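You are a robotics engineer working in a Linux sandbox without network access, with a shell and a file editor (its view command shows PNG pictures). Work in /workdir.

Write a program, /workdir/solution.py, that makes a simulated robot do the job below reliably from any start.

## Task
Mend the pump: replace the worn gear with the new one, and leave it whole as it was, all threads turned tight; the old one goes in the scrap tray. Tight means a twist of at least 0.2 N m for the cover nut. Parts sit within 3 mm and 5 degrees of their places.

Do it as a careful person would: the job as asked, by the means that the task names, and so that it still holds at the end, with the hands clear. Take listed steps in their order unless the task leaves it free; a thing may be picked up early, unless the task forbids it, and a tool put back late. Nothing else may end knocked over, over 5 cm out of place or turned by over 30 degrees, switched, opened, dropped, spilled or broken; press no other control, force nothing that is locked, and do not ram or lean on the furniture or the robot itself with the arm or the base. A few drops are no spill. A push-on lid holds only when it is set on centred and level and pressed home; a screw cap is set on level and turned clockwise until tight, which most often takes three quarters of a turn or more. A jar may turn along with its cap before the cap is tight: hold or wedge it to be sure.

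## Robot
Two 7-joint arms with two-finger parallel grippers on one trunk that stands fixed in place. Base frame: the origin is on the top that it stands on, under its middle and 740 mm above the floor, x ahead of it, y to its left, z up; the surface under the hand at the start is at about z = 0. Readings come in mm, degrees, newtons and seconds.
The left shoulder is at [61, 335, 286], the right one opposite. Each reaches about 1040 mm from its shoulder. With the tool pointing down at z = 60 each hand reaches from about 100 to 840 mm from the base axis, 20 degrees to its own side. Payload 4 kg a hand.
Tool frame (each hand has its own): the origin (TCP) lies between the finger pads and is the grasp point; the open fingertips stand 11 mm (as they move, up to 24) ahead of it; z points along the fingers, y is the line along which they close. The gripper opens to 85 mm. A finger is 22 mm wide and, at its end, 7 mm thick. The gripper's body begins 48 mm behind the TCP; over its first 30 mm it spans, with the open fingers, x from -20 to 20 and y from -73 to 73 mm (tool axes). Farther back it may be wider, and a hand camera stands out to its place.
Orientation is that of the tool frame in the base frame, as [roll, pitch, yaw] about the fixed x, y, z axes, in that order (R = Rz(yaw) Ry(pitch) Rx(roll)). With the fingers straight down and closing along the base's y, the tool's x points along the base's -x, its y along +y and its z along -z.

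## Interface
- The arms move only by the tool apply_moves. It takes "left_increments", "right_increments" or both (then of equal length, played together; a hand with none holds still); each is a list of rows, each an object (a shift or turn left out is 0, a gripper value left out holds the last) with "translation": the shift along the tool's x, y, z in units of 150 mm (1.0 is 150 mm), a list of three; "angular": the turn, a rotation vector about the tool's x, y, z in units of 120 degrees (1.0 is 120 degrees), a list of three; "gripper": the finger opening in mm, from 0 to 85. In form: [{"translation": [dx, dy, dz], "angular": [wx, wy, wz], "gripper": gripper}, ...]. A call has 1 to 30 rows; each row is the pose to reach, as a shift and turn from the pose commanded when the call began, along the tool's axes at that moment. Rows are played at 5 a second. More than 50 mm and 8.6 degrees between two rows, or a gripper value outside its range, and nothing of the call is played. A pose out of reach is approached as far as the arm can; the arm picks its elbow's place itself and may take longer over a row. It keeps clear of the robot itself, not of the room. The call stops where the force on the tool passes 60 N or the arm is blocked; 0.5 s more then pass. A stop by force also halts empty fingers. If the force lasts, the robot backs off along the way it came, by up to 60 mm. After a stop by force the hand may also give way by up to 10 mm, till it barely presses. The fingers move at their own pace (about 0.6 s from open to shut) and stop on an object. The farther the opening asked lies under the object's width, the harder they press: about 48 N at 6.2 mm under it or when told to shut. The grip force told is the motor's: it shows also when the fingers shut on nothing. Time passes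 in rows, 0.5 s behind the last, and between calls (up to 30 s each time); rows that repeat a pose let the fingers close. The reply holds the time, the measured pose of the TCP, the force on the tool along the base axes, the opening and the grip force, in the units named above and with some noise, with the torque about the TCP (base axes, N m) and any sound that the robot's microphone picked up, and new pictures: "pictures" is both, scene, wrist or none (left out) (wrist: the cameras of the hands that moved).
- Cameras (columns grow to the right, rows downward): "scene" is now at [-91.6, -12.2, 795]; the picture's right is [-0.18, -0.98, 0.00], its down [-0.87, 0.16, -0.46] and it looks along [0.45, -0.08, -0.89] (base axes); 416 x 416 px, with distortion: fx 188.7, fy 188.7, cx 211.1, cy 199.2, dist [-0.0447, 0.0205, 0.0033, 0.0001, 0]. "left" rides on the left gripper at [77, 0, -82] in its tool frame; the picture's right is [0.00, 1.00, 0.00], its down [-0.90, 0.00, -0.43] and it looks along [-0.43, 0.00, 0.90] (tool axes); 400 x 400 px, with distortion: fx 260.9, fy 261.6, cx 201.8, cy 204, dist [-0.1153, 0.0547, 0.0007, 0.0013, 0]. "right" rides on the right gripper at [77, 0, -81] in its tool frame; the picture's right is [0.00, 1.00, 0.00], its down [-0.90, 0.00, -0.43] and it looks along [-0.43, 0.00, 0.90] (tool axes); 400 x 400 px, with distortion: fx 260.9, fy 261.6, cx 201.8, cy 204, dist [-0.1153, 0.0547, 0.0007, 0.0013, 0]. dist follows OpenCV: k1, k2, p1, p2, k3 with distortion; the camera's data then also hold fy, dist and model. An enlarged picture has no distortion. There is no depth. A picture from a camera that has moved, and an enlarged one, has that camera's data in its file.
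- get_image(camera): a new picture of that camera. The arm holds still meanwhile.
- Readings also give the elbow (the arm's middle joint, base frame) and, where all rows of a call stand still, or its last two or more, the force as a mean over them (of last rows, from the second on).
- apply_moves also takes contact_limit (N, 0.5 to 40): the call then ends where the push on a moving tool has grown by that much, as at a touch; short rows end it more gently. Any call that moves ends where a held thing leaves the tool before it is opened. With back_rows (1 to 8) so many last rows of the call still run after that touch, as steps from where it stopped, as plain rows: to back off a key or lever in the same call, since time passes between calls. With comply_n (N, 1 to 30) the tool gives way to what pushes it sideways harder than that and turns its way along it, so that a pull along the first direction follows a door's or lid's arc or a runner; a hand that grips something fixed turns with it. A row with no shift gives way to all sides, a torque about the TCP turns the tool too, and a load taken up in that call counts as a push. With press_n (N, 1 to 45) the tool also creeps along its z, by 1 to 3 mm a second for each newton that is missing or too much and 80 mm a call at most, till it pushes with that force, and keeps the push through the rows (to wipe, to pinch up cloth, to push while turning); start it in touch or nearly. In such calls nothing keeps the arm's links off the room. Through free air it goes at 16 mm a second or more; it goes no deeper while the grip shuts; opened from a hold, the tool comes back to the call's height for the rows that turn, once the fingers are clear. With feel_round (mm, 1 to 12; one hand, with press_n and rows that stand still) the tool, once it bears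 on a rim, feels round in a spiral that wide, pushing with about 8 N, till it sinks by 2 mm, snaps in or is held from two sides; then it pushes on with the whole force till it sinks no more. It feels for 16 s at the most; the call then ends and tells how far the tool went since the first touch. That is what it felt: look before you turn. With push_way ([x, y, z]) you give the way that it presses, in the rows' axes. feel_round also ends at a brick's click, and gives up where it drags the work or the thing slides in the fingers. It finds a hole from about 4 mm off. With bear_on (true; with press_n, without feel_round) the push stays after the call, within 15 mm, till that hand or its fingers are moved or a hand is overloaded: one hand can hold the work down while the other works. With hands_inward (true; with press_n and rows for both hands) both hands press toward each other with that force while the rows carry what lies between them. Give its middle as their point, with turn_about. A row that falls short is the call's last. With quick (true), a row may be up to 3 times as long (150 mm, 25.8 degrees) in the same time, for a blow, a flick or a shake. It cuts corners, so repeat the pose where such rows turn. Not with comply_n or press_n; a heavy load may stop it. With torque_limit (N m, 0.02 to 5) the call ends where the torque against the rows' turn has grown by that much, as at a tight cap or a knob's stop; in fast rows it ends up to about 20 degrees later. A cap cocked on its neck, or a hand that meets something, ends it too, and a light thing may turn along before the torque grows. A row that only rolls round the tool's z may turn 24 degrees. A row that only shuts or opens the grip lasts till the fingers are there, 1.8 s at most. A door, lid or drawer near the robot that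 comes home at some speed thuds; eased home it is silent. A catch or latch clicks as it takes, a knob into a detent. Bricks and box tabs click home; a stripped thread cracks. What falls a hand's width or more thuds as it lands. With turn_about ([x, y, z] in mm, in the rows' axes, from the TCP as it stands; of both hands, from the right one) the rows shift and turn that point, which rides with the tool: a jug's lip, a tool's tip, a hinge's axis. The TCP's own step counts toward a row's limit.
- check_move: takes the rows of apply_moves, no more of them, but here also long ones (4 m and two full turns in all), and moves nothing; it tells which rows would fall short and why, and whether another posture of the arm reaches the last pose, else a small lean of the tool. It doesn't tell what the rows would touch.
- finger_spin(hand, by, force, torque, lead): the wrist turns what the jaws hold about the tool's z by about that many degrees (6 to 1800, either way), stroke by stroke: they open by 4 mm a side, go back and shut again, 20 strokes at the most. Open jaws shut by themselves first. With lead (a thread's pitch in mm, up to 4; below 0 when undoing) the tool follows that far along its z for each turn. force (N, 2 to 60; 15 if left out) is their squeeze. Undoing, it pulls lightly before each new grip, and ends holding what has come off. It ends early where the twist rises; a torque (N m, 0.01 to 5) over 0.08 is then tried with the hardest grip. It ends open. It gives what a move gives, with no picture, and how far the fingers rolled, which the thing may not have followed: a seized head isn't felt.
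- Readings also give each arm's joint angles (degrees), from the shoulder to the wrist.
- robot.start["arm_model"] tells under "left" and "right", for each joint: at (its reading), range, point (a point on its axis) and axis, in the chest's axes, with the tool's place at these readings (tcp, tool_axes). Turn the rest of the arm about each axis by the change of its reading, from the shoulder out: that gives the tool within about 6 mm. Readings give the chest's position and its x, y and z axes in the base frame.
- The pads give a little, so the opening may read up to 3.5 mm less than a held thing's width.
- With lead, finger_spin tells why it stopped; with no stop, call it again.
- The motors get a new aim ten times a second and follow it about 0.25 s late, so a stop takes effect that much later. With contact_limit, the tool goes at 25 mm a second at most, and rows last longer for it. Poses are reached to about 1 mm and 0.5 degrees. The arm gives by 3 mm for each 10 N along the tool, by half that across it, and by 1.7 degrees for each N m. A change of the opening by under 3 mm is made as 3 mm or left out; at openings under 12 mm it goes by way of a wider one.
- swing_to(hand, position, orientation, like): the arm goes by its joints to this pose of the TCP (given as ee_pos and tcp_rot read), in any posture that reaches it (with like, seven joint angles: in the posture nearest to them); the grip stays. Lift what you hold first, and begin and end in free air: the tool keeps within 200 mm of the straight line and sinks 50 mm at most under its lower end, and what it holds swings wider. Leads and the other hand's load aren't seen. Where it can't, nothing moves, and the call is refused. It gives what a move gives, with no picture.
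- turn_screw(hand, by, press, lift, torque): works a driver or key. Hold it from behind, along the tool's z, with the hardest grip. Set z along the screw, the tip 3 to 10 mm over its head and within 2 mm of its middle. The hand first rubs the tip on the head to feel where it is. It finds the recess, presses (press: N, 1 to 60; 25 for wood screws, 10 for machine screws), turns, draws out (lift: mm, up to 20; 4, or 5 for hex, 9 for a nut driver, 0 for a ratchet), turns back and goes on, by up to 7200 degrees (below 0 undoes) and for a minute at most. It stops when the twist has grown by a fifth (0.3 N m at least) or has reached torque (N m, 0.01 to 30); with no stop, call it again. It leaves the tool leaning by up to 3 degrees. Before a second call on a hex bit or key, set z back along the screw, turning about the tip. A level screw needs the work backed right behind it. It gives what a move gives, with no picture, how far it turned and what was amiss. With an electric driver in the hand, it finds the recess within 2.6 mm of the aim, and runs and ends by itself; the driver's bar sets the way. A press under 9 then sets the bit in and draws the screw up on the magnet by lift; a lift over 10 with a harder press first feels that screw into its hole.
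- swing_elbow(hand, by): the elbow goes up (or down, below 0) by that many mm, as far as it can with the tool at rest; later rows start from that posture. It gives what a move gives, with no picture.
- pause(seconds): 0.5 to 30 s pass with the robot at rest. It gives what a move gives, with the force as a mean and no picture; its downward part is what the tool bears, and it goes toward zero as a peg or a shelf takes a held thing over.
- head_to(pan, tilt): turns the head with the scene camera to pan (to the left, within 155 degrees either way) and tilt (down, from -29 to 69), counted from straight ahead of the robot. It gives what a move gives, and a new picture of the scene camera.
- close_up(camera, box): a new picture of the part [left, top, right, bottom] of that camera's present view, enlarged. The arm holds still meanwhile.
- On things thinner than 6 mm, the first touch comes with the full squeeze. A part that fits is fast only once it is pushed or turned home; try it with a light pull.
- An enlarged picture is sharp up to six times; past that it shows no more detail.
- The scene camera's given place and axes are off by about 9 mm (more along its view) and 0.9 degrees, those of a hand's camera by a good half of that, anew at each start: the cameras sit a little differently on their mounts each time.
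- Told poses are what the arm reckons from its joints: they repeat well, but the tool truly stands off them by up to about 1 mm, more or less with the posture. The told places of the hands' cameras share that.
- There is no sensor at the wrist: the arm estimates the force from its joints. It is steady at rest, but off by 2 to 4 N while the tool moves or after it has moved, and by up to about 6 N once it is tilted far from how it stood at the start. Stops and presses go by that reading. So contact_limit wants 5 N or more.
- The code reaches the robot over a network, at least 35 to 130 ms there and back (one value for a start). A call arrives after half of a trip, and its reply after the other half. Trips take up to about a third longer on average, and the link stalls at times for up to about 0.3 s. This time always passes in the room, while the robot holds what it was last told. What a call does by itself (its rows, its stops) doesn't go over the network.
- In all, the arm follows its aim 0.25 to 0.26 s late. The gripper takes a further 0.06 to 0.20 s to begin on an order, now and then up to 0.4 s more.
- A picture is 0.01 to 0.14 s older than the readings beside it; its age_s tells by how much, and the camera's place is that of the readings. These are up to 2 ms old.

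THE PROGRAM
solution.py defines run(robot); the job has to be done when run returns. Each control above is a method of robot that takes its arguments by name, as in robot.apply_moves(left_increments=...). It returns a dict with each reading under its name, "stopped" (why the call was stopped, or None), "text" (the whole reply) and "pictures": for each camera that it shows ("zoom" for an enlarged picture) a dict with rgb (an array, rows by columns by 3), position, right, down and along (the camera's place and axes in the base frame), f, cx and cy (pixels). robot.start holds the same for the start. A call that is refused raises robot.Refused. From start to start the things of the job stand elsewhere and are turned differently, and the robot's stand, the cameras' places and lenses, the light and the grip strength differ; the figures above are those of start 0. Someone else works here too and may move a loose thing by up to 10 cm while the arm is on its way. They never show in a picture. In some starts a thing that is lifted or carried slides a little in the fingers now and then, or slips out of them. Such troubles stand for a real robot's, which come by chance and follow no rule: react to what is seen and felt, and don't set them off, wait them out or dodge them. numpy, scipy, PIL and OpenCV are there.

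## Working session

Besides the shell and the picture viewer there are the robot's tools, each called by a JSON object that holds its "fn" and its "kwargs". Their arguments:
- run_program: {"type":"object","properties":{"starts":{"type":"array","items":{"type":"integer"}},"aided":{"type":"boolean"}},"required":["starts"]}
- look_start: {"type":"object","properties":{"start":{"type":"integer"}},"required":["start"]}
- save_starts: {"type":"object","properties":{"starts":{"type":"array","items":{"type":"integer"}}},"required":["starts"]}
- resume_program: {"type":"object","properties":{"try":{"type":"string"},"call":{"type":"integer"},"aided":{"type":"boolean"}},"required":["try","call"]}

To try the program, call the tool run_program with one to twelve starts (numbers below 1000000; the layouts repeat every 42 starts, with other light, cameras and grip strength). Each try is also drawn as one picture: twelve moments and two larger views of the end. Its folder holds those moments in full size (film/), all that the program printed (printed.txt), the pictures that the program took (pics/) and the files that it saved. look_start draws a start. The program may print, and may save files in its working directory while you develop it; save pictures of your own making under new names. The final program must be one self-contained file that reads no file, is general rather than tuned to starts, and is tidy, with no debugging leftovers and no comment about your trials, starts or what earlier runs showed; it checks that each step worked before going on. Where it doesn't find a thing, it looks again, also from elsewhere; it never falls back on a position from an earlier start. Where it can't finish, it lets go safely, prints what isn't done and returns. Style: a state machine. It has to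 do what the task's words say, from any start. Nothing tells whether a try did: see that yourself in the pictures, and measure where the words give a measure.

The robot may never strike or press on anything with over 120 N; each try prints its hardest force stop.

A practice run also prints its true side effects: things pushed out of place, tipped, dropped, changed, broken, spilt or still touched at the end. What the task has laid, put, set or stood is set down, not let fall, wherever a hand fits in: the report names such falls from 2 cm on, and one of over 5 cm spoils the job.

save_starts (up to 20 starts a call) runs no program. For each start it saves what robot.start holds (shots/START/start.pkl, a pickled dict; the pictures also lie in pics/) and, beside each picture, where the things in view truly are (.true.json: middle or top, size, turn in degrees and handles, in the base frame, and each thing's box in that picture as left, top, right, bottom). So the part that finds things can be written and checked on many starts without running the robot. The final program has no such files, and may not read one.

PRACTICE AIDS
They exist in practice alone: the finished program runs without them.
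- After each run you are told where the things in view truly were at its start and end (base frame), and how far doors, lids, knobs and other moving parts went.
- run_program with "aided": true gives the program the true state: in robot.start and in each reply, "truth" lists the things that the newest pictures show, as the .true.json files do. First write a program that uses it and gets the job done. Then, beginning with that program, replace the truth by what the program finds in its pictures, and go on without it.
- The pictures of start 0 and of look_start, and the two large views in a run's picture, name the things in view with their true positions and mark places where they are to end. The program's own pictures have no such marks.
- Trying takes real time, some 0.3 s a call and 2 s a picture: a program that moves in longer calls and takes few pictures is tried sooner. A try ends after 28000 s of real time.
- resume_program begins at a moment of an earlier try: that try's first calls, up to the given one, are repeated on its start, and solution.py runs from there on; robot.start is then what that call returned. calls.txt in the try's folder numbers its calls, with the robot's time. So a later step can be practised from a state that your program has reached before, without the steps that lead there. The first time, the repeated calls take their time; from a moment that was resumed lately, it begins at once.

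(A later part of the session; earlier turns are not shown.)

```bash
cd /workdir; ls; ls runs | tail -30; wc -l src/*.py; cat dev/drops.py; cat dev/hook.py
```

```text
dev
log.txt
pics
runs
shots
solution.py
src
start0
019_start4
019_start41
019_start43
019_start5
019_start6
019_start7
020_start10
020_start11
020_start12
020_start14
020_start15
020_start17
020_start18
020_start19
020_start21
020_start5
020_start8
020_start9
021_start16
021_start20
021_start23
021_start24
021_start25
021_start28
021_start31
021_start32
021_start34
021_start35
021_start38
021_start40
  214 src/a_geom.py
  128 src/b_shapes.py
  196 src/c_view.py
  200 src/d_find.py
  251 src/e_arm.py
  142 src/f_parts.py
  554 src/g_cell.py
  339 src/h_job.py
 2024 total

# ---- DEV ONLY: test drops
MOST_SETBACKS = 24
CHANCE = {'cover nut': 0.5, 'cover': 0.9, 'new gear': 0.9, 'worn gear': 0.9}
def _rng():
    if 'rng' not in _S: _S['rng'] = np.random.default_rng(int(_S['link'].start['pictures']['scene']['rgb'].sum()) + SEED)
    return _S['rng']
SEED = 0
def _held(r, arm, part, width):
    key = (_S['state'][0].replace('park_nut', 'undo_nut'), _S['state'][1]); done = _S.setdefault('dropped', set()); _S['fuse'] = None
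    if key not in done:
        done.add(key)
        if _rng().random() < CHANCE[part.kind.name]:
            _S['fuse'] = int(_rng().integers(4, 17) if _S['job'].bench.over_pump(part.middle) else _rng().integers(1, 11))
_wrap(Arm, 'take_hold', _held)
_play = Arm.play
def _play2(arm, poses, gap=None, **limits):
    k = _S.get('fuse')
    if arm.held and k is not None and 'press_n' not in limits:
        if k < len(poses):
            _S['fuse'] = None; rows = arm.rows(poses[:k + 3])
            for row in list(rows.values())[0][k:]: row['gripper'] = arm.held_width + 12
            _say('  TEST DROP', arm.held.kind.name, spot(poses[k] @ arm.hold))
            arm.link.call('apply_moves', **rows, **limits); arm.aim = arm.pose
            return _play(arm, [arm.aim], 0) or 'cut'
        _S['fuse'] = k - len(poses)
    return _play(arm, poses, gap, **limits)
Arm.play = _play2
def _skip(j):
    j.stud = 1 - j.stud
    return State.START_NUT if j.stud else State.INSPECT
Job.tighten_nut = _skip


# ======================= DEV ONLY =======================
import pickle as _pk, time as _tm, traceback as _tb
np.set_printoptions(precision=1, suppress=True, linewidth=200)
_LOG = []; _S = {}
def _clock(): return _S['link'].readings.get('clock', 0) if 'link' in _S else 0
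_OUT = open('log.txt', 'w'); _print = print
def print(*a):
    _print('[%4.0f]' % _clock(), *a, file=_OUT, flush=True)
    if str(a[0]).startswith('Setback'):
        _S['setbacks'] = _S.get('setbacks', 0) + 1
        if _S['setbacks'] > MOST_SETBACKS: raise KeyboardInterrupt
    if str(a[0]).startswith(('The pump', 'Not done')): _print(str(a[0])[:60])
_say = print; MOST_SETBACKS = 4
def _fmt(p): return 'None' if p is None else '%s y%.1f t%.1f' % (spot(p), yaw_of(p), tilt_of(p))
_NAMES = {'cover': 'pump cover'}
def _truth(part):
    T = [t for t in _S.get('truth', []) if t['name'] == _NAMES.get(part.kind.name, part.kind.name) and 'centre' in t]
    if not T or part.pose is None: return ''
    c = place(part.pose, [0, 0, {'cover': 11, 'cover nut': 13.5, 'scrap tray': 15}.get(part.kind.name, 21.5)])
    t = min(T, key=lambda t: norm(c - t['centre']))
    return 'err %s dyaw %.1f ttilt %s' % (c - t['centre'], wrap(yaw_of(part.pose) - t['yaw'], part.kind.symmetry), t.get('tilt'))
def _wrap(cls, name, after):
    f = getattr(cls, name)
    def g(*a, **k):
        r = f(*a, **k); after(r, *a, **k); return r
    setattr(cls, name, g)
def _call(r, link, name, **k):
    _S['link'] = link; _S['n'] = _S.get('n', 0) + 1
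    if 'truth' in r: _S['truth'] = r['truth']
    if name == 'check_move':
        for key in r:
            if 'fall short' in key: _S['short'] = _S.get('short', 0) + 1; _S['short'] % 5 == 1 and _say('   check_move:', str(r[key])[:150])
    elif r.get('stopped') and 'force on the tool changed' not in r['stopped'] or 'heard' in r['text'] or 'feel_round' in k or name == 'finger_spin':
        _say('   ', name, [x for x in k if 'incr' not in x], [l[:170] for l in r['text'].split('\n') if not l.startswith(('chest', 'head', 'left_', 'right_', 'left joints', 'right joints', 'truth', 'clock'))])
_wrap(Link, 'call', _call)
def _view(v, cam, pic):
    v.idx = len(_LOG); a = cam.arm
    b = _S['job'].bench
    _LOG.append(dict(cam=cam.name, pic={**pic, 'rgb': cv2.imencode('.png', pic['rgb'])[1]}, told=v.told, corr=cam.correction, tc=v.table_colour, tool=a and a.pose, gap=a and a.gap, truth=_S.get('truth'), clock=_clock(),
                     pump=b.pump, leaflet=b.leaflet, parts=[(p.pose, p.sure) for p in b.parts], held=a and a.held and b.parts.index(a.held)))
_wrap(Camera, 'view_of', _view)
def _bf(r, b, part, views, seeds, *a):
    _S['merit'] = r[1]; _S['views'] = [v.idx for v in views]; _S.setdefault('fits', []).append((b.parts.index(part), _S['views'], seeds, a, r))
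_wrap(Bench, 'best_fit', _bf)
_wrap(Bench, 'check', lambda r, b, arm, p: _say('  check', p.kind.name, _S['views'], '%.2f' % _S['merit'], _fmt(p.pose), _truth(p)))
_wrap(Bench, 'check_hold', lambda r, b, arm: _say('  hold', arm.held.kind.name, _S['views'], '%.2f' % _S['merit'], spot(arm.hold), 'tilt %.1f' % lean_of(arm.hold), _truth(arm.held)))
_wrap(Bench, 'measure', lambda r, b, p, pt: _say('  measure', p.kind.name, pt, r, _S.get('views'), '%.2f' % _S.get('merit', 0), _fmt(p.pose), _truth(p)))
_wrap(Bench, 'calibrate', lambda r, b, arm: _say('  calibrate', arm.side, spot(b.cameras[arm].correction), turn_of(b.cameras[arm].correction).round(2).tolist(), 'pump', _fmt(b.pump)))
_wrap(Bench, 'free_spot', lambda r, b, p, arms: _say('  spot', p.kind.name, spot(r)[:2], 'view', len(_LOG) - 1))
_wrap(Bench, 'take', lambda r, b, p, m: _say('  take', p.kind.name, r and (r.side, 'lean %.0f gap %.1f' % (lean_of(r.aim), r.gap)), len(m)))
_wrap(Bench, 'lower', lambda r, b, m: _say('  lowered', 'lean %.0f' % lean_of(m.touch), 'short', _S['short_by']))
_wrap(Bench, 'push_home', lambda r, b, arm, tool: _say('  push_home', r, spot(arm.pose) - spot(tool), _truth(arm.held)))
_wrap(Arm, 'feel_to', lambda r, *a: _S.__setitem__('short_by', round(r, 1)))
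_wrap(Job, 'nut_is_free', lambda r, j: _say('  free?', r, _truth(j.nut)))
_wrap(Job, 'survey', lambda r, j: _say('  survey pump', _fmt(j.bench.pump), 'leaflet', _fmt(j.bench.leaflet), 'tray', _fmt(j.bench.tray.pose), j.bench.worker.side))
def _announce(name):
    f = getattr(Job, name)
    def g(j):
        if _S.get('state') != (name, j.stud): _S['state'] = (name, j.stud); _say(name.upper(), j.stud, 'call', _S.get('n'))
        if name == STOP_AT: raise KeyboardInterrupt
        return f(j)
    setattr(Job, name, g)
STOP_AT = None
for _st in list(State)[:-1]: _announce(_st.name.lower())
def run(robot):
    j = _S['job'] = Job(robot)
    try: j.run()
    except KeyboardInterrupt: pass
    except Exception: print(_tb.format_exc()); _print('CRASH')
    _pk.dump(dict(v2=1, views=_LOG, fits=_S.get('fits')), open('log.pkl', 'wb'))
    _say('cpu %.0f s, %d pictures' % (_tm.process_time(), len(_LOG)))
    _print(_S.get('state'), 'setbacks', _S.get('setbacks', 0))
```

```bash
cd /workdir; cat src/a_geom.py src/b_shapes.py src/c_view.py
```

```text
import collections
import contextlib
import enum
import functools
import itertools
from dataclasses import dataclass, replace
from typing import Callable, Optional

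import cv2
import numpy as np
from scipy.optimize import least_squares
from scipy.spatial.transform import Rotation

# ---------------------------------------------------------------------------
# Geometry. Lengths are in mm, angles in degrees; a pose is a 4 x 4 matrix.
# ---------------------------------------------------------------------------

UP = np.array([0.0, 0.0, 1.0])


def norm(v):
    return float(np.linalg.norm(v))


def wrap(angle, period=360.0):
    return (angle + period / 2) % period - period / 2


def bearing(v):
    return float(np.degrees(np.arctan2(v[1], v[0])))


def angle_between(a, b):
    return float(np.degrees(np.arctan2(norm(np.cross(a, b)), np.dot(a, b))))


def shift(x=0.0, y=0.0, z=0.0):
    pose = np.eye(4)
    pose[:3, 3] = x, y, z
    return pose


def turn(x=0.0, y=0.0, z=0.0):
    """The pose that turns by a rotation vector."""
    pose = np.eye(4)
    pose[:3, :3] = cv2.Rodrigues(np.radians([x, y, z]))[0]
    return pose


def turn_of(pose):
    return Rotation.from_matrix(pose[:3, :3]).as_rotvec(degrees=True)


def turn_onto(a, b):
    """The least turn that brings direction a onto direction b."""
    axis = np.cross(a, b)
    if norm(axis) < 1e-9:
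        axis = np.array([1.0, 0.0, 0.0])
    return turn(*(axis / norm(axis) * angle_between(a, b)))


def inverse(pose):
    return np.linalg.inv(pose)


def place(pose, points):
    return np.asarray(points, float) @ pose[:3, :3].T + pose[:3, 3]


def spot(pose):
    return pose[:3, 3].copy()


def yaw_of(pose):
    return bearing(pose[:3, 0])


def tilt_of(pose):
    return angle_between(pose[:3, 2], UP)


def flat_pose(x, y, yaw, z=0.0):
    return shift(x, y, z) @ turn(z=yaw)


def circle(radius, x=0.0, y=0.0, corners=24):
    angles = np.arange(corners) * 2 * np.pi / corners
    return np.c_[x + radius * np.cos(angles), y + radius * np.sin(angles)]


def rectangle(x0, x1, y0, y1):
    return np.array([[x0, y0], [x1, y0], [x1, y1], [x0, y1]], float)


def at_height(points, z):
    return np.c_[points, np.full(len(points), float(z))]


class Solid:
    """A convex prism, kept as its corners and as the planes that bound it."""

    def __init__(self, corners, normals, offsets):
        self.corners, self.normals, self.offsets = corners, normals, offsets
        self.low, self.high = corners.min(0), corners.max(0)

    @classmethod
    def prism(cls, outline, z0, z1):
        sides = np.roll(outline, -1, 0) - outline
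        normals = np.c_[sides[:, 1], -sides[:, 0]] / np.linalg.norm(sides, axis=1)[:, None]
        return cls(np.r_[at_height(outline, z0), at_height(outline, z1)],
                   np.r_[at_height(normals, 0), [UP, -UP]],
                   np.r_[(normals * outline).sum(1), z1, -z0])

    @classmethod
    def bar(cls, outline, x0, x1):
        """A prism along x, from its outline in y and z."""
        return cls.prism(np.array(outline, float), x0, x1).moved(turn(z=90) @ turn(x=90))

    def moved(self, pose):
        normals = self.normals @ pose[:3, :3].T
        return Solid(place(pose, self.corners), normals, self.offsets + normals @ pose[:3, 3])

    def clears(self, other, margin):
        """Whether a face of either solid keeps the other one off by the margin."""
        return ((self.low - other.high).max() > margin or (other.low - self.high).max() > margin
                or (other.corners @ self.normals.T - self.offsets).min(0).max() > margin
                or (self.corners @ other.normals.T - other.offsets).min(0).max() > margin)

    def holds(self, points, margin):
        return (points @ self.normals.T - self.offsets).max(1) < margin

    def hides(self, points, eye, skin=0.15):
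        """Which points cannot be seen from the eye."""
        height = points @ self.normals.T - self.offsets + skin
        slope = (eye - points) @ self.normals.T
        slope[np.abs(slope) < 1e-9] = 1e-9
        crossing = -height / slope
        enter = np.where(slope < 0, crossing, 0).max(1).clip(0)
        leave = np.where(slope > 0, crossing, 1).min(1).clip(None, 1)
        return enter < leave


class Shape:
    """A thing's solid parts and the edges by which it is known in a picture."""

    def __init__(self, spacing):
        self.spacing = spacing
        self.solids, self.barrels = [], []
        self.points, self.tangents = np.zeros((0, 3)), np.zeros((0, 3))

    def edge(self, a, b):
        a, b = np.asarray(a, float), np.asarray(b, float)
        count = max(1, round(norm(b - a) / self.spacing))
        steps = (np.arange(count)[:, None] + 0.5) / count
        self.points = np.r_[self.points, a + (b - a) * steps]
        self.tangents = np.r_[self.tangents, np.tile((b - a) / norm(b - a), (count, 1))]

    def outline(self, corners, z):
        for a, b in zip(corners, np.roll(corners, -1, 0)):
            self.edge([*a, z], [*b, z])

    def ring(self, radius, z, x=0.0, y=0.0):
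        count = max(10, round(2 * np.pi * radius / self.spacing))
        unit = circle(1.0, corners=count)
        self.points = np.r_[self.points, at_height(unit * radius + [x, y], z)]
        self.tangents = np.r_[self.tangents, at_height(unit[:, ::-1] * [-1, 1], 0)]

    def block(self, corners, z0, z1, edges=()):
        self.solids.append(Solid.prism(corners, z0, z1))
        for z in edges:
            self.outline(corners, z)

    def cylinder(self, radius, z0, z1, x=0.0, y=0.0, edges=()):
        self.solids.append(Solid.prism(circle(radius, x, y), z0, z1))
        if edges:
            self.barrels.append((np.array([x, y]), radius, z0, z1))
        for z in edges:
            self.ring(radius, z, x, y)

    def add(self, other, pose):
        """Adds another shape that stands upright at a pose."""
        self.solids += other.solids_at(pose)
        self.points = np.r_[self.points, place(pose, other.points)]
        self.tangents = np.r_[self.tangents, other.tangents @ pose[:3, :3].T]
        self.barrels += [(place(pose, [*middle, 0])[:2], radius, z0 + pose[2, 3], z1 + pose[2, 3])
                         for middle, radius, z0, z1 in other.barrels]
        return self

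    def solids_at(self, pose):
        return [solid.moved(pose) for solid in self.solids]

    def corners_at(self, pose):
        return place(pose, np.concatenate([solid.corners for solid in self.solids]))

    def seen_edges(self, pose, eye, others=()):
        """Edge points and their tangents, in the shape's frame, that an eye can see."""
        own_eye = place(inverse(pose), eye)
        points, tangents = [self.points], [self.tangents]
        for middle, radius, z0, z1 in self.barrels:
            way = own_eye[:2] - middle
            if norm(way) > 1.5 * radius:
                spread = np.degrees(np.arccos(radius / norm(way)))
                for angle in np.radians(bearing(way) + np.array([spread, -spread])):
                    side = middle + radius * np.array([np.cos(angle), np.sin(angle)])
                    for z in np.arange(z0 + 1, z1 - 0.5, self.spacing):
                        points.append([[*side, z]])
                        tangents.append([UP])
        points, tangents = np.concatenate(points), np.concatenate(tangents)
        seen = np.ones(len(points), bool)
        for solid in self.solids:
            seen &= ~solid.hides(points, own_eye)
        for solid in others:
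            seen &= ~solid.hides(place(pose, points), eye, skin=-0.7)
        return points[seen], tangents[seen]


# ---------------------------------------------------------------------------
# Shapes. Each stands on z = 0; the pump's x runs through its studs.
# ---------------------------------------------------------------------------

PLATE = rectangle(-89.5, 89.5, -69.7, 49.6)
PLATE_TOP, HOUSING_TOP, STUD_TOP = 8.0, 50.9, 76.0
STUDS, POCKETS = (-46.0, 46.0), (-15.25, 15.25)
GEAR_SEAT, NUT_SEAT, THREAD_START = 25.5, 60.0, 66.0
TOOTH_ANGLE, THREAD_PITCH = 36.0, 1.0
TRAY_FLOOR, TRAY_RIM, TRAY_INSIDE = 4.0, 30.0, (60.0, 50.0)


def pump_shape():
    shape = Shape(4.0)
    shape.block(PLATE, 0, PLATE_TOP, edges=[0, PLATE_TOP])
    shape.outline(rectangle(-75.4, 75.4, -67.4, -51), PLATE_TOP)
    shape.block(rectangle(-58, 58, -26, 26), PLATE_TOP, HOUSING_TOP - 1, edges=[PLATE_TOP, HOUSING_TOP])
    shape.block(rectangle(-11, 11, -48, 48), 18, 42)
    for x in STUDS:
        shape.cylinder(3, HOUSING_TOP, STUD_TOP, x)
    for x in POCKETS:
        shape.edge([x - 3, 19.3, HOUSING_TOP], [x + 3, 19.3, HOUSING_TOP])
        shape.edge([x - 3, -19.3, HOUSING_TOP], [x + 3, -19.3, HOUSING_TOP])
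    return shape


def gear_shape():
    """The gear has a stub below and a long shaft above; one tooth points along x."""
    shape = Shape(1.5)
    shape.cylinder(6, 0, 12, edges=[1])
    shape.cylinder(11.3, 12, 25.4)
    shape.cylinder(6, 25.4, 42, edges=[42])
    shape.ring(5, 43)
    tooth = np.array([[11, -1.6], [15.1, -2.1], [17.9, -0.7], [17.9, 0.7], [15.1, 2.1], [11, 1.6]])
    teeth = [tooth @ turn(z=angle)[:2, :2].T for angle in np.arange(0, 360, TOOTH_ANGLE)]
    for corners in teeth:
        shape.block(corners, 12, 25.4)
        for corner in corners[2:4]:
            shape.edge([*corner, 12], [*corner, 25.4])
    for z in (12, 25.4):
        shape.outline(np.concatenate(teeth), z)
    return shape


def toothless_gear_shape():
    shape = Shape(1.5)
    shape.cylinder(6, 0, 43)
    shape.cylinder(17, 12, 25.4)
    return shape


def nut_shape():
    shape = Shape(1.5)
    shape.cylinder(7.3, 0, 16.5, edges=[0])
    shape.cylinder(13.3, 16.5, 27, edges=[16.5, 27])
    for z in (0, 27):
        shape.ring(3.4, z)
    return shape


def cover_shape():
    shape = Shape(2.5)
    shape.block(rectangle(-58, 58, -26, 26), 0, 9.1, edges=[0, 9.1])
    shape.block(rectangle(-29, 29, -14, 14), 9.1, 20, edges=[9.1, 20])
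    for x in STUDS:
        shape.ring(3.4, 9.1, x)
    return shape


def tray_shape():
    shape = Shape(4.0)
    x, y = TRAY_INSIDE
    shape.block(rectangle(-x - 1.5, x + 1.5, -y - 2.5, y + 2.5), 0, TRAY_FLOOR)
    for quarter, (out, along) in enumerate([(x, y), (y, x)] * 2):
        wall = Shape(shape.spacing)
        wall.block(rectangle(out, out + 4.6, -along - 4.6, along + 4.6), TRAY_FLOOR, TRAY_RIM)
        wall.edge([out + 4.6, 3 - along, TRAY_RIM], [out + 4.6, along - 3, TRAY_RIM])
        wall.edge([out + 2, 6 - along, 0], [out + 2, along - 6, 0])
        shape.add(wall, turn(z=90 * quarter))
    return shape


def on_leaflet(across, up):
    """A point of the leaflet's leaning face, by its shares of the width and the height."""
    return np.array([420.0 * (across - 0.5), -96.0 + 151.0 * up, 258.0 * up])


def leaflet_shape():
    shape = Shape(16.0)
    shape.solids.append(Solid.bar([[-96, 0], [96, 0], [57, 262]], -210, 210))
    for up in (0.0, 0.46, 0.9, 1.0):
        shape.edge(on_leaflet(0, up), on_leaflet(1, up))
    for across in (0, 1):
        shape.edge(on_leaflet(across, 0), on_leaflet(across, 1))
    for across in (0.26, 0.5, 0.74):
        shape.edge(on_leaflet(across, 0.46), on_leaflet(across, 0.9))
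    return shape


PUMP, GEAR, TOOTHLESS_GEAR, NUT = pump_shape(), gear_shape(), toothless_gear_shape(), nut_shape()
COVER, TRAY, LEAFLET = cover_shape(), tray_shape(), leaflet_shape()
CLOSED_PUMP = (pump_shape().add(COVER, shift(z=HOUSING_TOP))
               .add(NUT, shift(STUDS[0], 0, NUT_SEAT)).add(NUT, shift(STUDS[1], 0, NUT_SEAT)))

WRIST_BEHIND_TOOL, FINGER_SOLIDS = 309.5, 6


def fingertips(gap):
    """How far ahead of the TCP the fingertips stand."""
    return 22.5 - 11.5 * (gap / 85.0) ** 2


@functools.lru_cache(maxsize=None)
def hand_shape(gap):
    """The hand in the tool's frame, from the fingertips back to the wrist."""
    shape = Shape(1.0)
    inner, tip = gap / 2, fingertips(gap)
    pad = Solid.bar([[inner, tip - 38], [inner + 8, tip - 38], [inner + 8, tip], [inner, tip]], -11, 11)
    back = Solid.bar([[inner + 6, tip - 40], [inner + 22, tip - 40], [inner + 13, tip - 12],
                      [inner + 6, tip - 5]], -9, 9)
    links = Solid.bar([[8, -62], [62, -75], [inner + 26, tip - 46], [inner + 4, tip - 38]], -18, 18)
    shape.solids = [solid.moved(turn(z=angle)) for solid in (pad, back, links) for angle in (0, 180)]
    shape.block(rectangle(-20, 20, -45, 45), -80, -48)
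    shape.cylinder(48, -WRIST_BEHIND_TOOL - 50, -80)
    shape.block(rectangle(30, 92, -45, 45), -180, -84)
    return shape


# ---------------------------------------------------------------------------
# Pictures
# ---------------------------------------------------------------------------

def told_pose(picture):
    """The camera's pose as the robot tells it: x right, y down, z along the view."""
    pose = shift(*picture["position"])
    axes = np.stack([picture["right"], picture["down"], picture["along"]], 1)
    pose[:3, :3] = Rotation.from_matrix(axes).as_matrix()
    return pose


class Lens:
    def __init__(self, picture):
        self.focal = np.array([picture["f"], picture.get("fy", picture["f"])], float)
        self.centre = np.array([picture["cx"], picture["cy"]], float)
        self.dist = np.array(picture.get("dist", np.zeros(5)), float)
        self.size = np.array(picture["rgb"].shape[1::-1])

    def project(self, points):
        """Pixels of points given in the camera's frame."""
        depth = np.maximum(points[..., 2], 1.0)
        x, y = points[..., 0] / depth, points[..., 1] / depth
        if self.dist.any():
            k1, k2, p1, p2, k3 = self.dist
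            r2 = np.minimum(x * x + y * y, 4.0)
            gain = 1 + r2 * (k1 + r2 * (k2 + r2 * k3))
            x, y = (x * gain + 2 * p1 * x * y + p2 * (r2 + 2 * x * x),
                    y * gain + 2 * p2 * x * y + p1 * (r2 + 2 * y * y))
        return np.stack([x, y], -1) * self.focal + self.centre

    def ray(self, pixels):
        ways = np.ones((*pixels.shape[:-1], 3))
        ways[..., :2] = (pixels - self.centre) / self.focal
        for _ in range(8):
            ways[..., :2] += (pixels - self.project(ways * 100)) / self.focal
        return ways / np.linalg.norm(ways, axis=-1, keepdims=True)

    def shows(self, pixels, margin=2):
        return ((pixels >= margin) & (pixels <= self.size - 1 - margin)).all(-1)


def sample(image, pixels):
    """The image's values at these pixels; 0 outside."""
    flat = np.asarray(pixels, np.float32).reshape(-1, 2)
    count, width = len(flat), 1024
    grid = np.r_[flat, np.zeros((-count % width or width, 2), np.float32)].reshape(-1, width, 2)
    values = cv2.remap(image, grid, None, cv2.INTER_LINEAR, borderMode=cv2.BORDER_CONSTANT)
    values = values.reshape(grid.size // 2, *image.shape[2:])[:count]
    return values.reshape(pixels.shape[:-1] + image.shape[2:])


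def ramp(values, low, high):
    return np.clip((values - low) / (high - low), 0, 1).astype(np.float32)


def log_colours(rgb, blur):
    """Brightness, green over blue, and red over green; the last two do not change in a shadow."""
    logs = np.log(cv2.GaussianBlur(rgb.astype(np.float32), (0, 0), blur) + 8)
    red, green, blue = np.moveaxis(logs, 2, 0)
    return np.dstack([(red + green + blue) / 3, green - blue, red - green])


def table_colour_in(rgb):
    """The commonest light colour of a picture of the table."""
    colours = log_colours(rgb[::2, ::2], 1.0).reshape(-1, 3)
    return np.median(colours[colours[:, 0] >= np.median(colours[:, 0])], 0)


class View:
    """A picture with its camera's pose, which may be off by the doubt. Colours count from the table's."""

    def __init__(self, picture, told, correction, doubt, table_colour, hand=()):
        self.rgb, self.lens, self.doubt = picture["rgb"], Lens(picture), doubt
        self.told, self.table_colour, self.hand = told, table_colour, list(hand)
        self.correct(correction)
        self.smooth = cv2.GaussianBlur(self.rgb.astype(np.float32), (0, 0), 0.8)
        self.level = cv2.GaussianBlur(self.smooth.mean(2), (0, 0), 6) + 30
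        self.light, self.ochre, self.red = cv2.split(log_colours(self.rgb, 1.0) - np.float32(table_colour))

    def correct(self, correction):
        self.pose = self.told @ correction
        self.into_camera = inverse(self.pose)
        self.eye = spot(self.pose)

    def project(self, points):
        return self.lens.project(place(self.into_camera, points))

    def ray(self, pixels):
        return self.lens.ray(np.asarray(pixels, float)) @ self.pose[:3, :3].T

    def on_level(self, pixels, z):
        ways = self.ray(pixels)
        return self.eye + ways * (z - self.eye[2]) / np.minimum(ways[..., 2:], -1e-3)

    def pixels_per_mm(self, point):
        return self.lens.focal[0] / max(place(self.into_camera, point)[2], 1.0)

    def silhouette(self, solids):
        mask = np.zeros(self.light.shape, np.uint8)
        for solid in solids:
            pixels = np.clip(self.project(solid.corners), -2000, 2000)
            hull = cv2.convexHull(np.round(pixels * 16).astype(np.int32))
            cv2.fillConvexPoly(mask, hull, 1, shift=4)
        return mask

    def sees(self, points, solids):
        """Which points are in the picture and not behind the hand or these solids."""
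        seen = self.lens.shows(self.project(points), 4)
        for solid in [*self.hand, *solids]:
            seen &= ~solid.hides(points, self.eye, skin=-self.doubt)
        return seen

    def edge_field(self, blur):
        """Each pixel's edge strength, as a vector at twice the angle of the edge's normal."""
        gx, gy = (cv2.Sobel(self.smooth, cv2.CV_32F, *order) / 8 for order in ((1, 0), (0, 1)))
        xx, yy, xy = (gx * gx).mean(2), (gy * gy).mean(2), (gx * gy).mean(2)
        strength = 1 - np.exp(-np.maximum(np.sqrt(xx + yy) / self.level - 0.006, 0) / 0.025)
        strength *= (1 - self.silhouette(self.hand)) / (xx + yy + 1e-6)
        return cv2.GaussianBlur(np.dstack([(xx - yy) * strength, 2 * xy * strength]), (0, 0), blur)

    def crossings(self, points, tangents):
        """For edge points: their pixels, and the direction across each edge."""
        pixels = self.project(points)
        along = self.project(points + 0.5 * tangents) - pixels
        along /= np.linalg.norm(along, axis=-1, keepdims=True) + 1e-9
        return pixels, along[..., ::-1] * [-1, 1]

    def contrast(self, pixels, across, step=1.0):
        """How much the colour changes across an edge at these pixels."""
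        change = sample(self.smooth, pixels + step * across) - sample(self.smooth, pixels - step * across)
        grey = change.mean(-1, keepdims=True)
        size = np.sqrt((grey ** 2).sum(-1) + 1.5 * ((change - grey) ** 2).sum(-1))
        return size / np.maximum(sample(self.level, pixels), 30) * self.lens.shows(pixels)

    def nearest_edges(self, pixels, across, reach):
        """The offset to the likeliest edge across each pixel, and its strength from 0 to 1."""
        offsets = np.arange(-np.ceil(reach) - 1, np.ceil(reach) + 1.1, 0.5)
        line = pixels[:, None] + across[:, None] * offsets[:, None]
        along = across[:, None, ::-1] * [1.0, -1.0]
        profile = sum(self.contrast(line + k * along, across[:, None]) for k in (-1.5, 0, 1.5)) / 3
        middle, before, after = profile[:, 1:-1], profile[:, :-2], profile[:, 2:]
        strength = 1 - np.exp(-np.maximum(middle - 0.015, 0) / 0.08)
        peaks = (middle >= before) & (middle > after)
        merit = peaks * strength * (1 + middle) * np.exp(-0.5 * (offsets[1:-1] / (0.6 * reach)) ** 2)
        best = (np.arange(len(pixels)), merit.argmax(1))
        bend = before[best] - 2 * middle[best] + after[best]
        fine = 0.25 * (before[best] - after[best]) / np.minimum(bend, -1e-6)
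        return offsets[1:-1][best[1]] + fine.clip(-0.5, 0.5), strength[best] * peaks[best]


def fit_edges(shape, views, pose_for, start, spread, reaches, others=()):
    """Adjusts numbers till the shape's edges lie on edges of the pictures.

    pose_for(numbers, view) gives the shape's pose; spread is how far each number may be
    expected to lie from its start; reaches is how far edges are sought, in mm, round by round.
    Returns the numbers and the share of the visible edges that was found.
    """
    start, spread = np.array(start, float), np.array(spread, float)
    numbers, share = start.copy(), 0.0
    for reach in reaches:
        slopes, misses, weights, found = [], [], [], []
        for view in views:
            pose = pose_for(numbers, view)
            points, tangents = shape.seen_edges(pose, view.eye, [*view.hand, *others])
            pixels, across = view.crossings(place(pose, points), tangents @ pose[:3, :3].T)
            inside = view.lens.shows(pixels, 4)
            if inside.sum() < 8:
                continue
            points, pixels, across = points[inside], pixels[inside], across[inside]
            reach_px = max(2.0, reach * view.pixels_per_mm(place(pose, points).mean(0)))
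            miss, strength = view.nearest_edges(pixels, across, reach_px)
            slope = [((view.project(place(pose_for(numbers + 0.01 * step, view), points)) - pixels)
                      * across).sum(1) / 0.01 for step in np.eye(len(numbers))]
            slopes.append(np.stack(slope, 1) / reach_px)
            misses.append(miss / reach_px)
            weights.append(strength)
            found.append(ramp(strength, 0.1, 0.4) * (np.abs(miss) < 0.6 * reach_px))
        if not slopes:
            return numbers, 0.0
        slopes, misses, weights = np.concatenate(slopes), np.concatenate(misses), np.concatenate(weights)
        step = np.zeros(len(numbers))
        for width in (1.0, 0.5, 0.25, 0.25):
            trust = weights / (1 + ((misses - slopes @ step) / width) ** 2) ** 2
            step = np.linalg.solve((slopes.T * trust) @ slopes + np.diag(spread ** -2.0),
                                   (slopes.T * trust) @ misses + (start - numbers) / spread ** 2)
        numbers += step
        share = float(np.concatenate(found).mean())
    return numbers, share


def nudge(numbers):
    """The pose for three shifts and three turns."""
    return shift(*numbers[:3]) @ turn(*numbers[3:6])
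```

```bash
cd /workdir; cat src/d_find.py
```

```text
# ---------------------------------------------------------------------------
# Finding things in pictures
# ---------------------------------------------------------------------------

COARSE_REACHES, FINE_REACHES = (6, 4, 3, 2, 1.3, 0.9, 0.6), (3, 2, 1.3, 0.9, 0.6)
SWAY = (0.6, 0.6, 0.3)                              # how far two views of one thing may disagree
SIGHT_SPREAD = (0.5, 0.5, 0.75, 0.15, 0.15, 0.15)   # how far the pump's pose from one view may be off
MOUNT_SPREAD = (4.0, 4.0, 8.0, 0.3, 0.3, 0.3)       # how far a hand's camera may sit off its told place


def scarlet(view):
    return ramp(view.red, 0.3, 0.48) * (1 - ramp(view.ochre, 0.11, 0.2))


def rust(view):
    return ramp(view.ochre, 0.08, 0.16) * ramp(view.red - 0.42 * view.ochre, 0.03, 0.1)


def brass(view):
    return ramp(view.ochre, 0.08, 0.19) * (1 - ramp(view.red - 0.45 * view.ochre, 0.06, 0.16))


def blobs(view, tint, z, least, most, known=()):
    """Patches of a tint whose areas in mm2 fit, as (point at height z, mask), largest first."""
    mask = (tint(view) > 0.5).astype(np.uint8)
    pixels = np.argwhere(mask)[:, ::-1]
    mask[pixels[:, 1], pixels[:, 0]] = view.sees(view.on_level(pixels, z), known)
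    count, labels, stats, middles = cv2.connectedComponentsWithStats(
        cv2.morphologyEx(mask, cv2.MORPH_CLOSE, np.ones((3, 3), np.uint8)))
    found = []
    for label in range(1, count):
        point = view.on_level(middles[label], z)
        area = stats[label, cv2.CC_STAT_AREA] / view.pixels_per_mm(point) ** 2
        if least < area < most and stats[label, cv2.CC_STAT_AREA] >= 6 and norm(point) < 1100:
            found.append((point, labels == label))
    return sorted(found, key=lambda blob: -blob[1].sum())


def grid(half_x, half_y, step):
    """Points of the level z = 0 round the origin."""
    xs, ys = (np.arange(-(half // step), half // step + 1) * step for half in (half_x, half_y))
    return np.array([[x, y, 0.0] for x in xs for y in ys])


def sweep(shape, view, poses, reach, step, others=(), keep=3):
    """Shifts the shape about each pose; the best placings as (score, pose), best first."""
    field = view.edge_field(max(0.6, 0.45 * step * view.pixels_per_mm(spot(poses[0]))))
    offsets, scored = grid(reach, reach, step), []
    for pose in poses:
        points, tangents = shape.seen_edges(pose, view.eye, others)
        if len(points) < 12:
            continue
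        few = np.linspace(0, len(points) - 1, min(len(points), 90)).astype(int)
        points = place(pose, points[few])
        x, y = view.crossings(points, tangents[few] @ pose[:3, :3].T)[1].T
        found = sample(field, view.project(points + offsets[:, None]))
        scores = (found * np.c_[x * x - y * y, 2 * x * y]).sum(2).mean(1)
        scored += [(scores[k], shift(*offsets[k]) @ pose) for k in np.argsort(-scores)[:2]]
    best = []
    for score, pose in sorted(scored, key=lambda item: -item[0]):
        if len(best) < keep and all(norm(spot(pose) - spot(other)) > 2.5 * step
                                    or norm(turn_of(inverse(pose) @ other)) > 15 for _, other in best):
            best.append((score, pose))
    return best


def fit_pose(shape, views, pose, spread, reaches, others=()):
    """Refines a pose by shifts and turns in its own frame; gives it with the share of edges found."""
    def pose_for(numbers, view):
        sway = numbers[6:] if view is views[0] else -numbers[6:]
        return shift(*sway) @ pose @ nudge(numbers)

    spread = [*spread, *SWAY] if len(views) > 1 else spread
    numbers, share = fit_edges(shape, views, pose_for, np.zeros(len(spread)), spread, reaches, others)
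    return pose @ nudge(numbers), share


def on_table(shift_by, turn_by):
    """The spread for a thing that stands level at a known height."""
    return [shift_by, shift_by, 1e-3, 1e-3, 1e-3, turn_by]


def find_standing(shape, view, near, yaws, reach, step, others=()):
    """The best fit of a thing that stands on the level of a point, within reach of that point."""
    poses = [shift(*near) @ turn(z=yaw) for yaw in yaws]
    fits = [fit_pose(shape, [view], pose, on_table(3 * step, 10), step * np.array([2, 1.5, 1, 0.6, 0.4]), others)
            for _, pose in sweep(shape, view, poses, reach, step, others)]
    return max(fits, key=lambda fit: fit[1], default=(None, 0.0))


def find_afloat(shape, view, pose):
    """The pose at which a standing thing seems to be to a camera whose place is not yet known."""
    along = (view.eye - spot(pose)) / norm(view.eye - spot(pose))
    poses = [shift(*(along * closer)) @ pose @ turn(z=yaw) for closer in range(-30, 31, 10) for yaw in (-4, 0, 4)]
    fits = [fit_pose(shape, [view], seed, [8, 8, 15, 1.5, 1.5, 3], (6, *COARSE_REACHES))
            for _, seed in sweep(shape, view, poses, 45, 3, keep=4)]
    return max(fits, key=lambda fit: fit[1], default=(None, 0.0))


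def find_leaflet(view):
    found = []
    for middle in grid(300, 400, 200) + [500, 0, 0]:
        facing = bearing(middle - view.eye) - 90
        found += sweep(LEAFLET, view, [flat_pose(*middle[:2], facing + yaw) for yaw in range(-80, 81, 5)], 100, 12, keep=1)
    score, pose = max(found, key=lambda item: item[0], default=(0.0, None))
    return fit_pose(LEAFLET, [view], pose, on_table(30, 10), (20, 12, 8))[0] if score > 0.2 else None


def find_pump(view, known):
    """The closed pump, known by its two brass nuts and then by its edges; or None."""
    nuts = [point for point, _ in blobs(view, brass, NUT_SEAT + 20, 250, 1500, known)]
    fits = []
    for a, b in itertools.permutations(nuts, 2):
        if abs(norm(b - a) - (STUDS[1] - STUDS[0])) < 14:
            fits.append(find_standing(CLOSED_PUMP, view, (a + b) / 2 * [1, 1, 0], bearing(b - a) + np.array([-4, 0, 4]), 12, 3))
    pose, share = max(fits, key=lambda fit: fit[1], default=(None, 0.0))
    return pose if share > 0.5 else None


def coloured(kind, views, pose, others):
    """Whether the thing's colour shows just inside its edges, from 0 to 1."""
    if kind.tint is None:
        return 1.0
    middle, tints = kind.body.corners_at(np.eye(4)).mean(0), []
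    for view in views:
        points, _ = kind.shape.seen_edges(pose, view.eye, [*view.hand, *others])
        pixels = view.project(place(pose, middle + 0.88 * (points - middle)))
        tints.append(sample(kind.tint(view), pixels[view.lens.shows(pixels)]))
    tints = np.concatenate(tints)
    return float(ramp(tints.mean(), 0.15, 0.6)) if len(tints) else 0.0


def mounting(views, poses):
    """A camera's error (six numbers) and a standing thing's x, y and yaw, from its poses in several views."""
    def misses(numbers):
        offs = [inverse(flat_pose(*numbers[6:])) @ view.told @ nudge(numbers[:6]) @ view.into_camera @ pose
                for view, pose in zip(views, poses)]
        return np.r_[np.ravel([np.r_[spot(off), turn_of(off)] / SIGHT_SPREAD for off in offs]),
                     numbers[:6] / MOUNT_SPREAD]

    return least_squares(misses, np.r_[np.zeros(6), poses[0][:2, 3], yaw_of(poses[0])]).x


def crossing_of(views, pixels):
    """The point nearest to the rays through these pixels."""
    sides = [np.eye(3) - np.outer(way, way) for way in map(View.ray, views, pixels)]
    return np.linalg.lstsq(sum(sides), sum(side @ view.eye for side, view in zip(sides, views)), rcond=None)[0]


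def middle_of(mask):
    moments = cv2.moments(mask, True)
    return np.array([moments["m10"], moments["m01"]]) / moments["m00"]


def overlap(view, mask, solids):
    """How well the solids' silhouette matches a mask, from 0 to 1."""
    drawn = view.silhouette(solids)
    return np.count_nonzero(drawn & mask) / max(np.count_nonzero(drawn | mask), 1)


def lying_poses(kind, views, masks):
    """Poses of a round thing whose silhouettes match the masks: one for each way to rest, and some more."""
    masks = [cv2.morphologyEx(mask.astype(np.uint8), cv2.MORPH_CLOSE, cv2.getStructuringElement(
        cv2.MORPH_ELLIPSE, (31, 31))) for mask in masks]
    target = crossing_of(views, [middle_of(mask) for mask in masks])
    middle = kind.body.corners_at(np.eye(4)).mean(0)

    def best_for(tilt):
        scored = []
        for yaw in np.linspace(0, 360, 1 + int(29 * np.sin(np.radians(tilt))), endpoint=False):
            pose = shift(*target) @ turn(z=yaw) @ turn(y=tilt) @ shift(*-middle)
            drawn = [view.silhouette(kind.body.solids_at(pose)) for view in views]
            if all(mask.any() for mask in drawn):
                pose = shift(*(target - crossing_of(views, map(middle_of, drawn)))) @ pose
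                solids = kind.body.solids_at(pose)
                scored.append((sum(overlap(*pair, solids) for pair in zip(views, masks)), pose))
        return max(scored, key=lambda item: item[0], default=(0.0, shift(*target)))

    leaning = sorted(map(best_for, range(10, 180, 15)), key=lambda item: -item[0])
    return [pose for _, pose in [*map(best_for, (*kind.rests, 180)), *leaning[:3]]]


def clutter(view):
    """For each pixel, how far the picture round it is from plain table; plain under 1."""
    grey = cv2.GaussianBlur(view.light, (0, 0), 0.8)
    steps = cv2.morphologyEx(grey, cv2.MORPH_GRADIENT, np.ones((5, 5), np.uint8))
    return np.maximum.reduce([steps / 0.16, (np.abs(view.ochre) + np.abs(view.red)) / 0.2, -view.light / 0.9])


def strangers(views, middle, radius, known):
    """Points of the air round a thing at which all views show something that is not known."""
    points = np.concatenate([grid(110, 110, 5) + [*middle[:2], z] for z in (10, 25, 40)])
    points = points[np.linalg.norm((points - middle)[:, :2], axis=1) > radius + 3]
    for view in views:
        filled = cv2.morphologyEx(clutter(view), cv2.MORPH_CLOSE, np.ones((15, 15), np.uint8))
        pixels = view.project(points)
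        points = points[view.sees(view.on_level(pixels, 0), known) & (sample(filled, pixels) > 1)]
    return points
```

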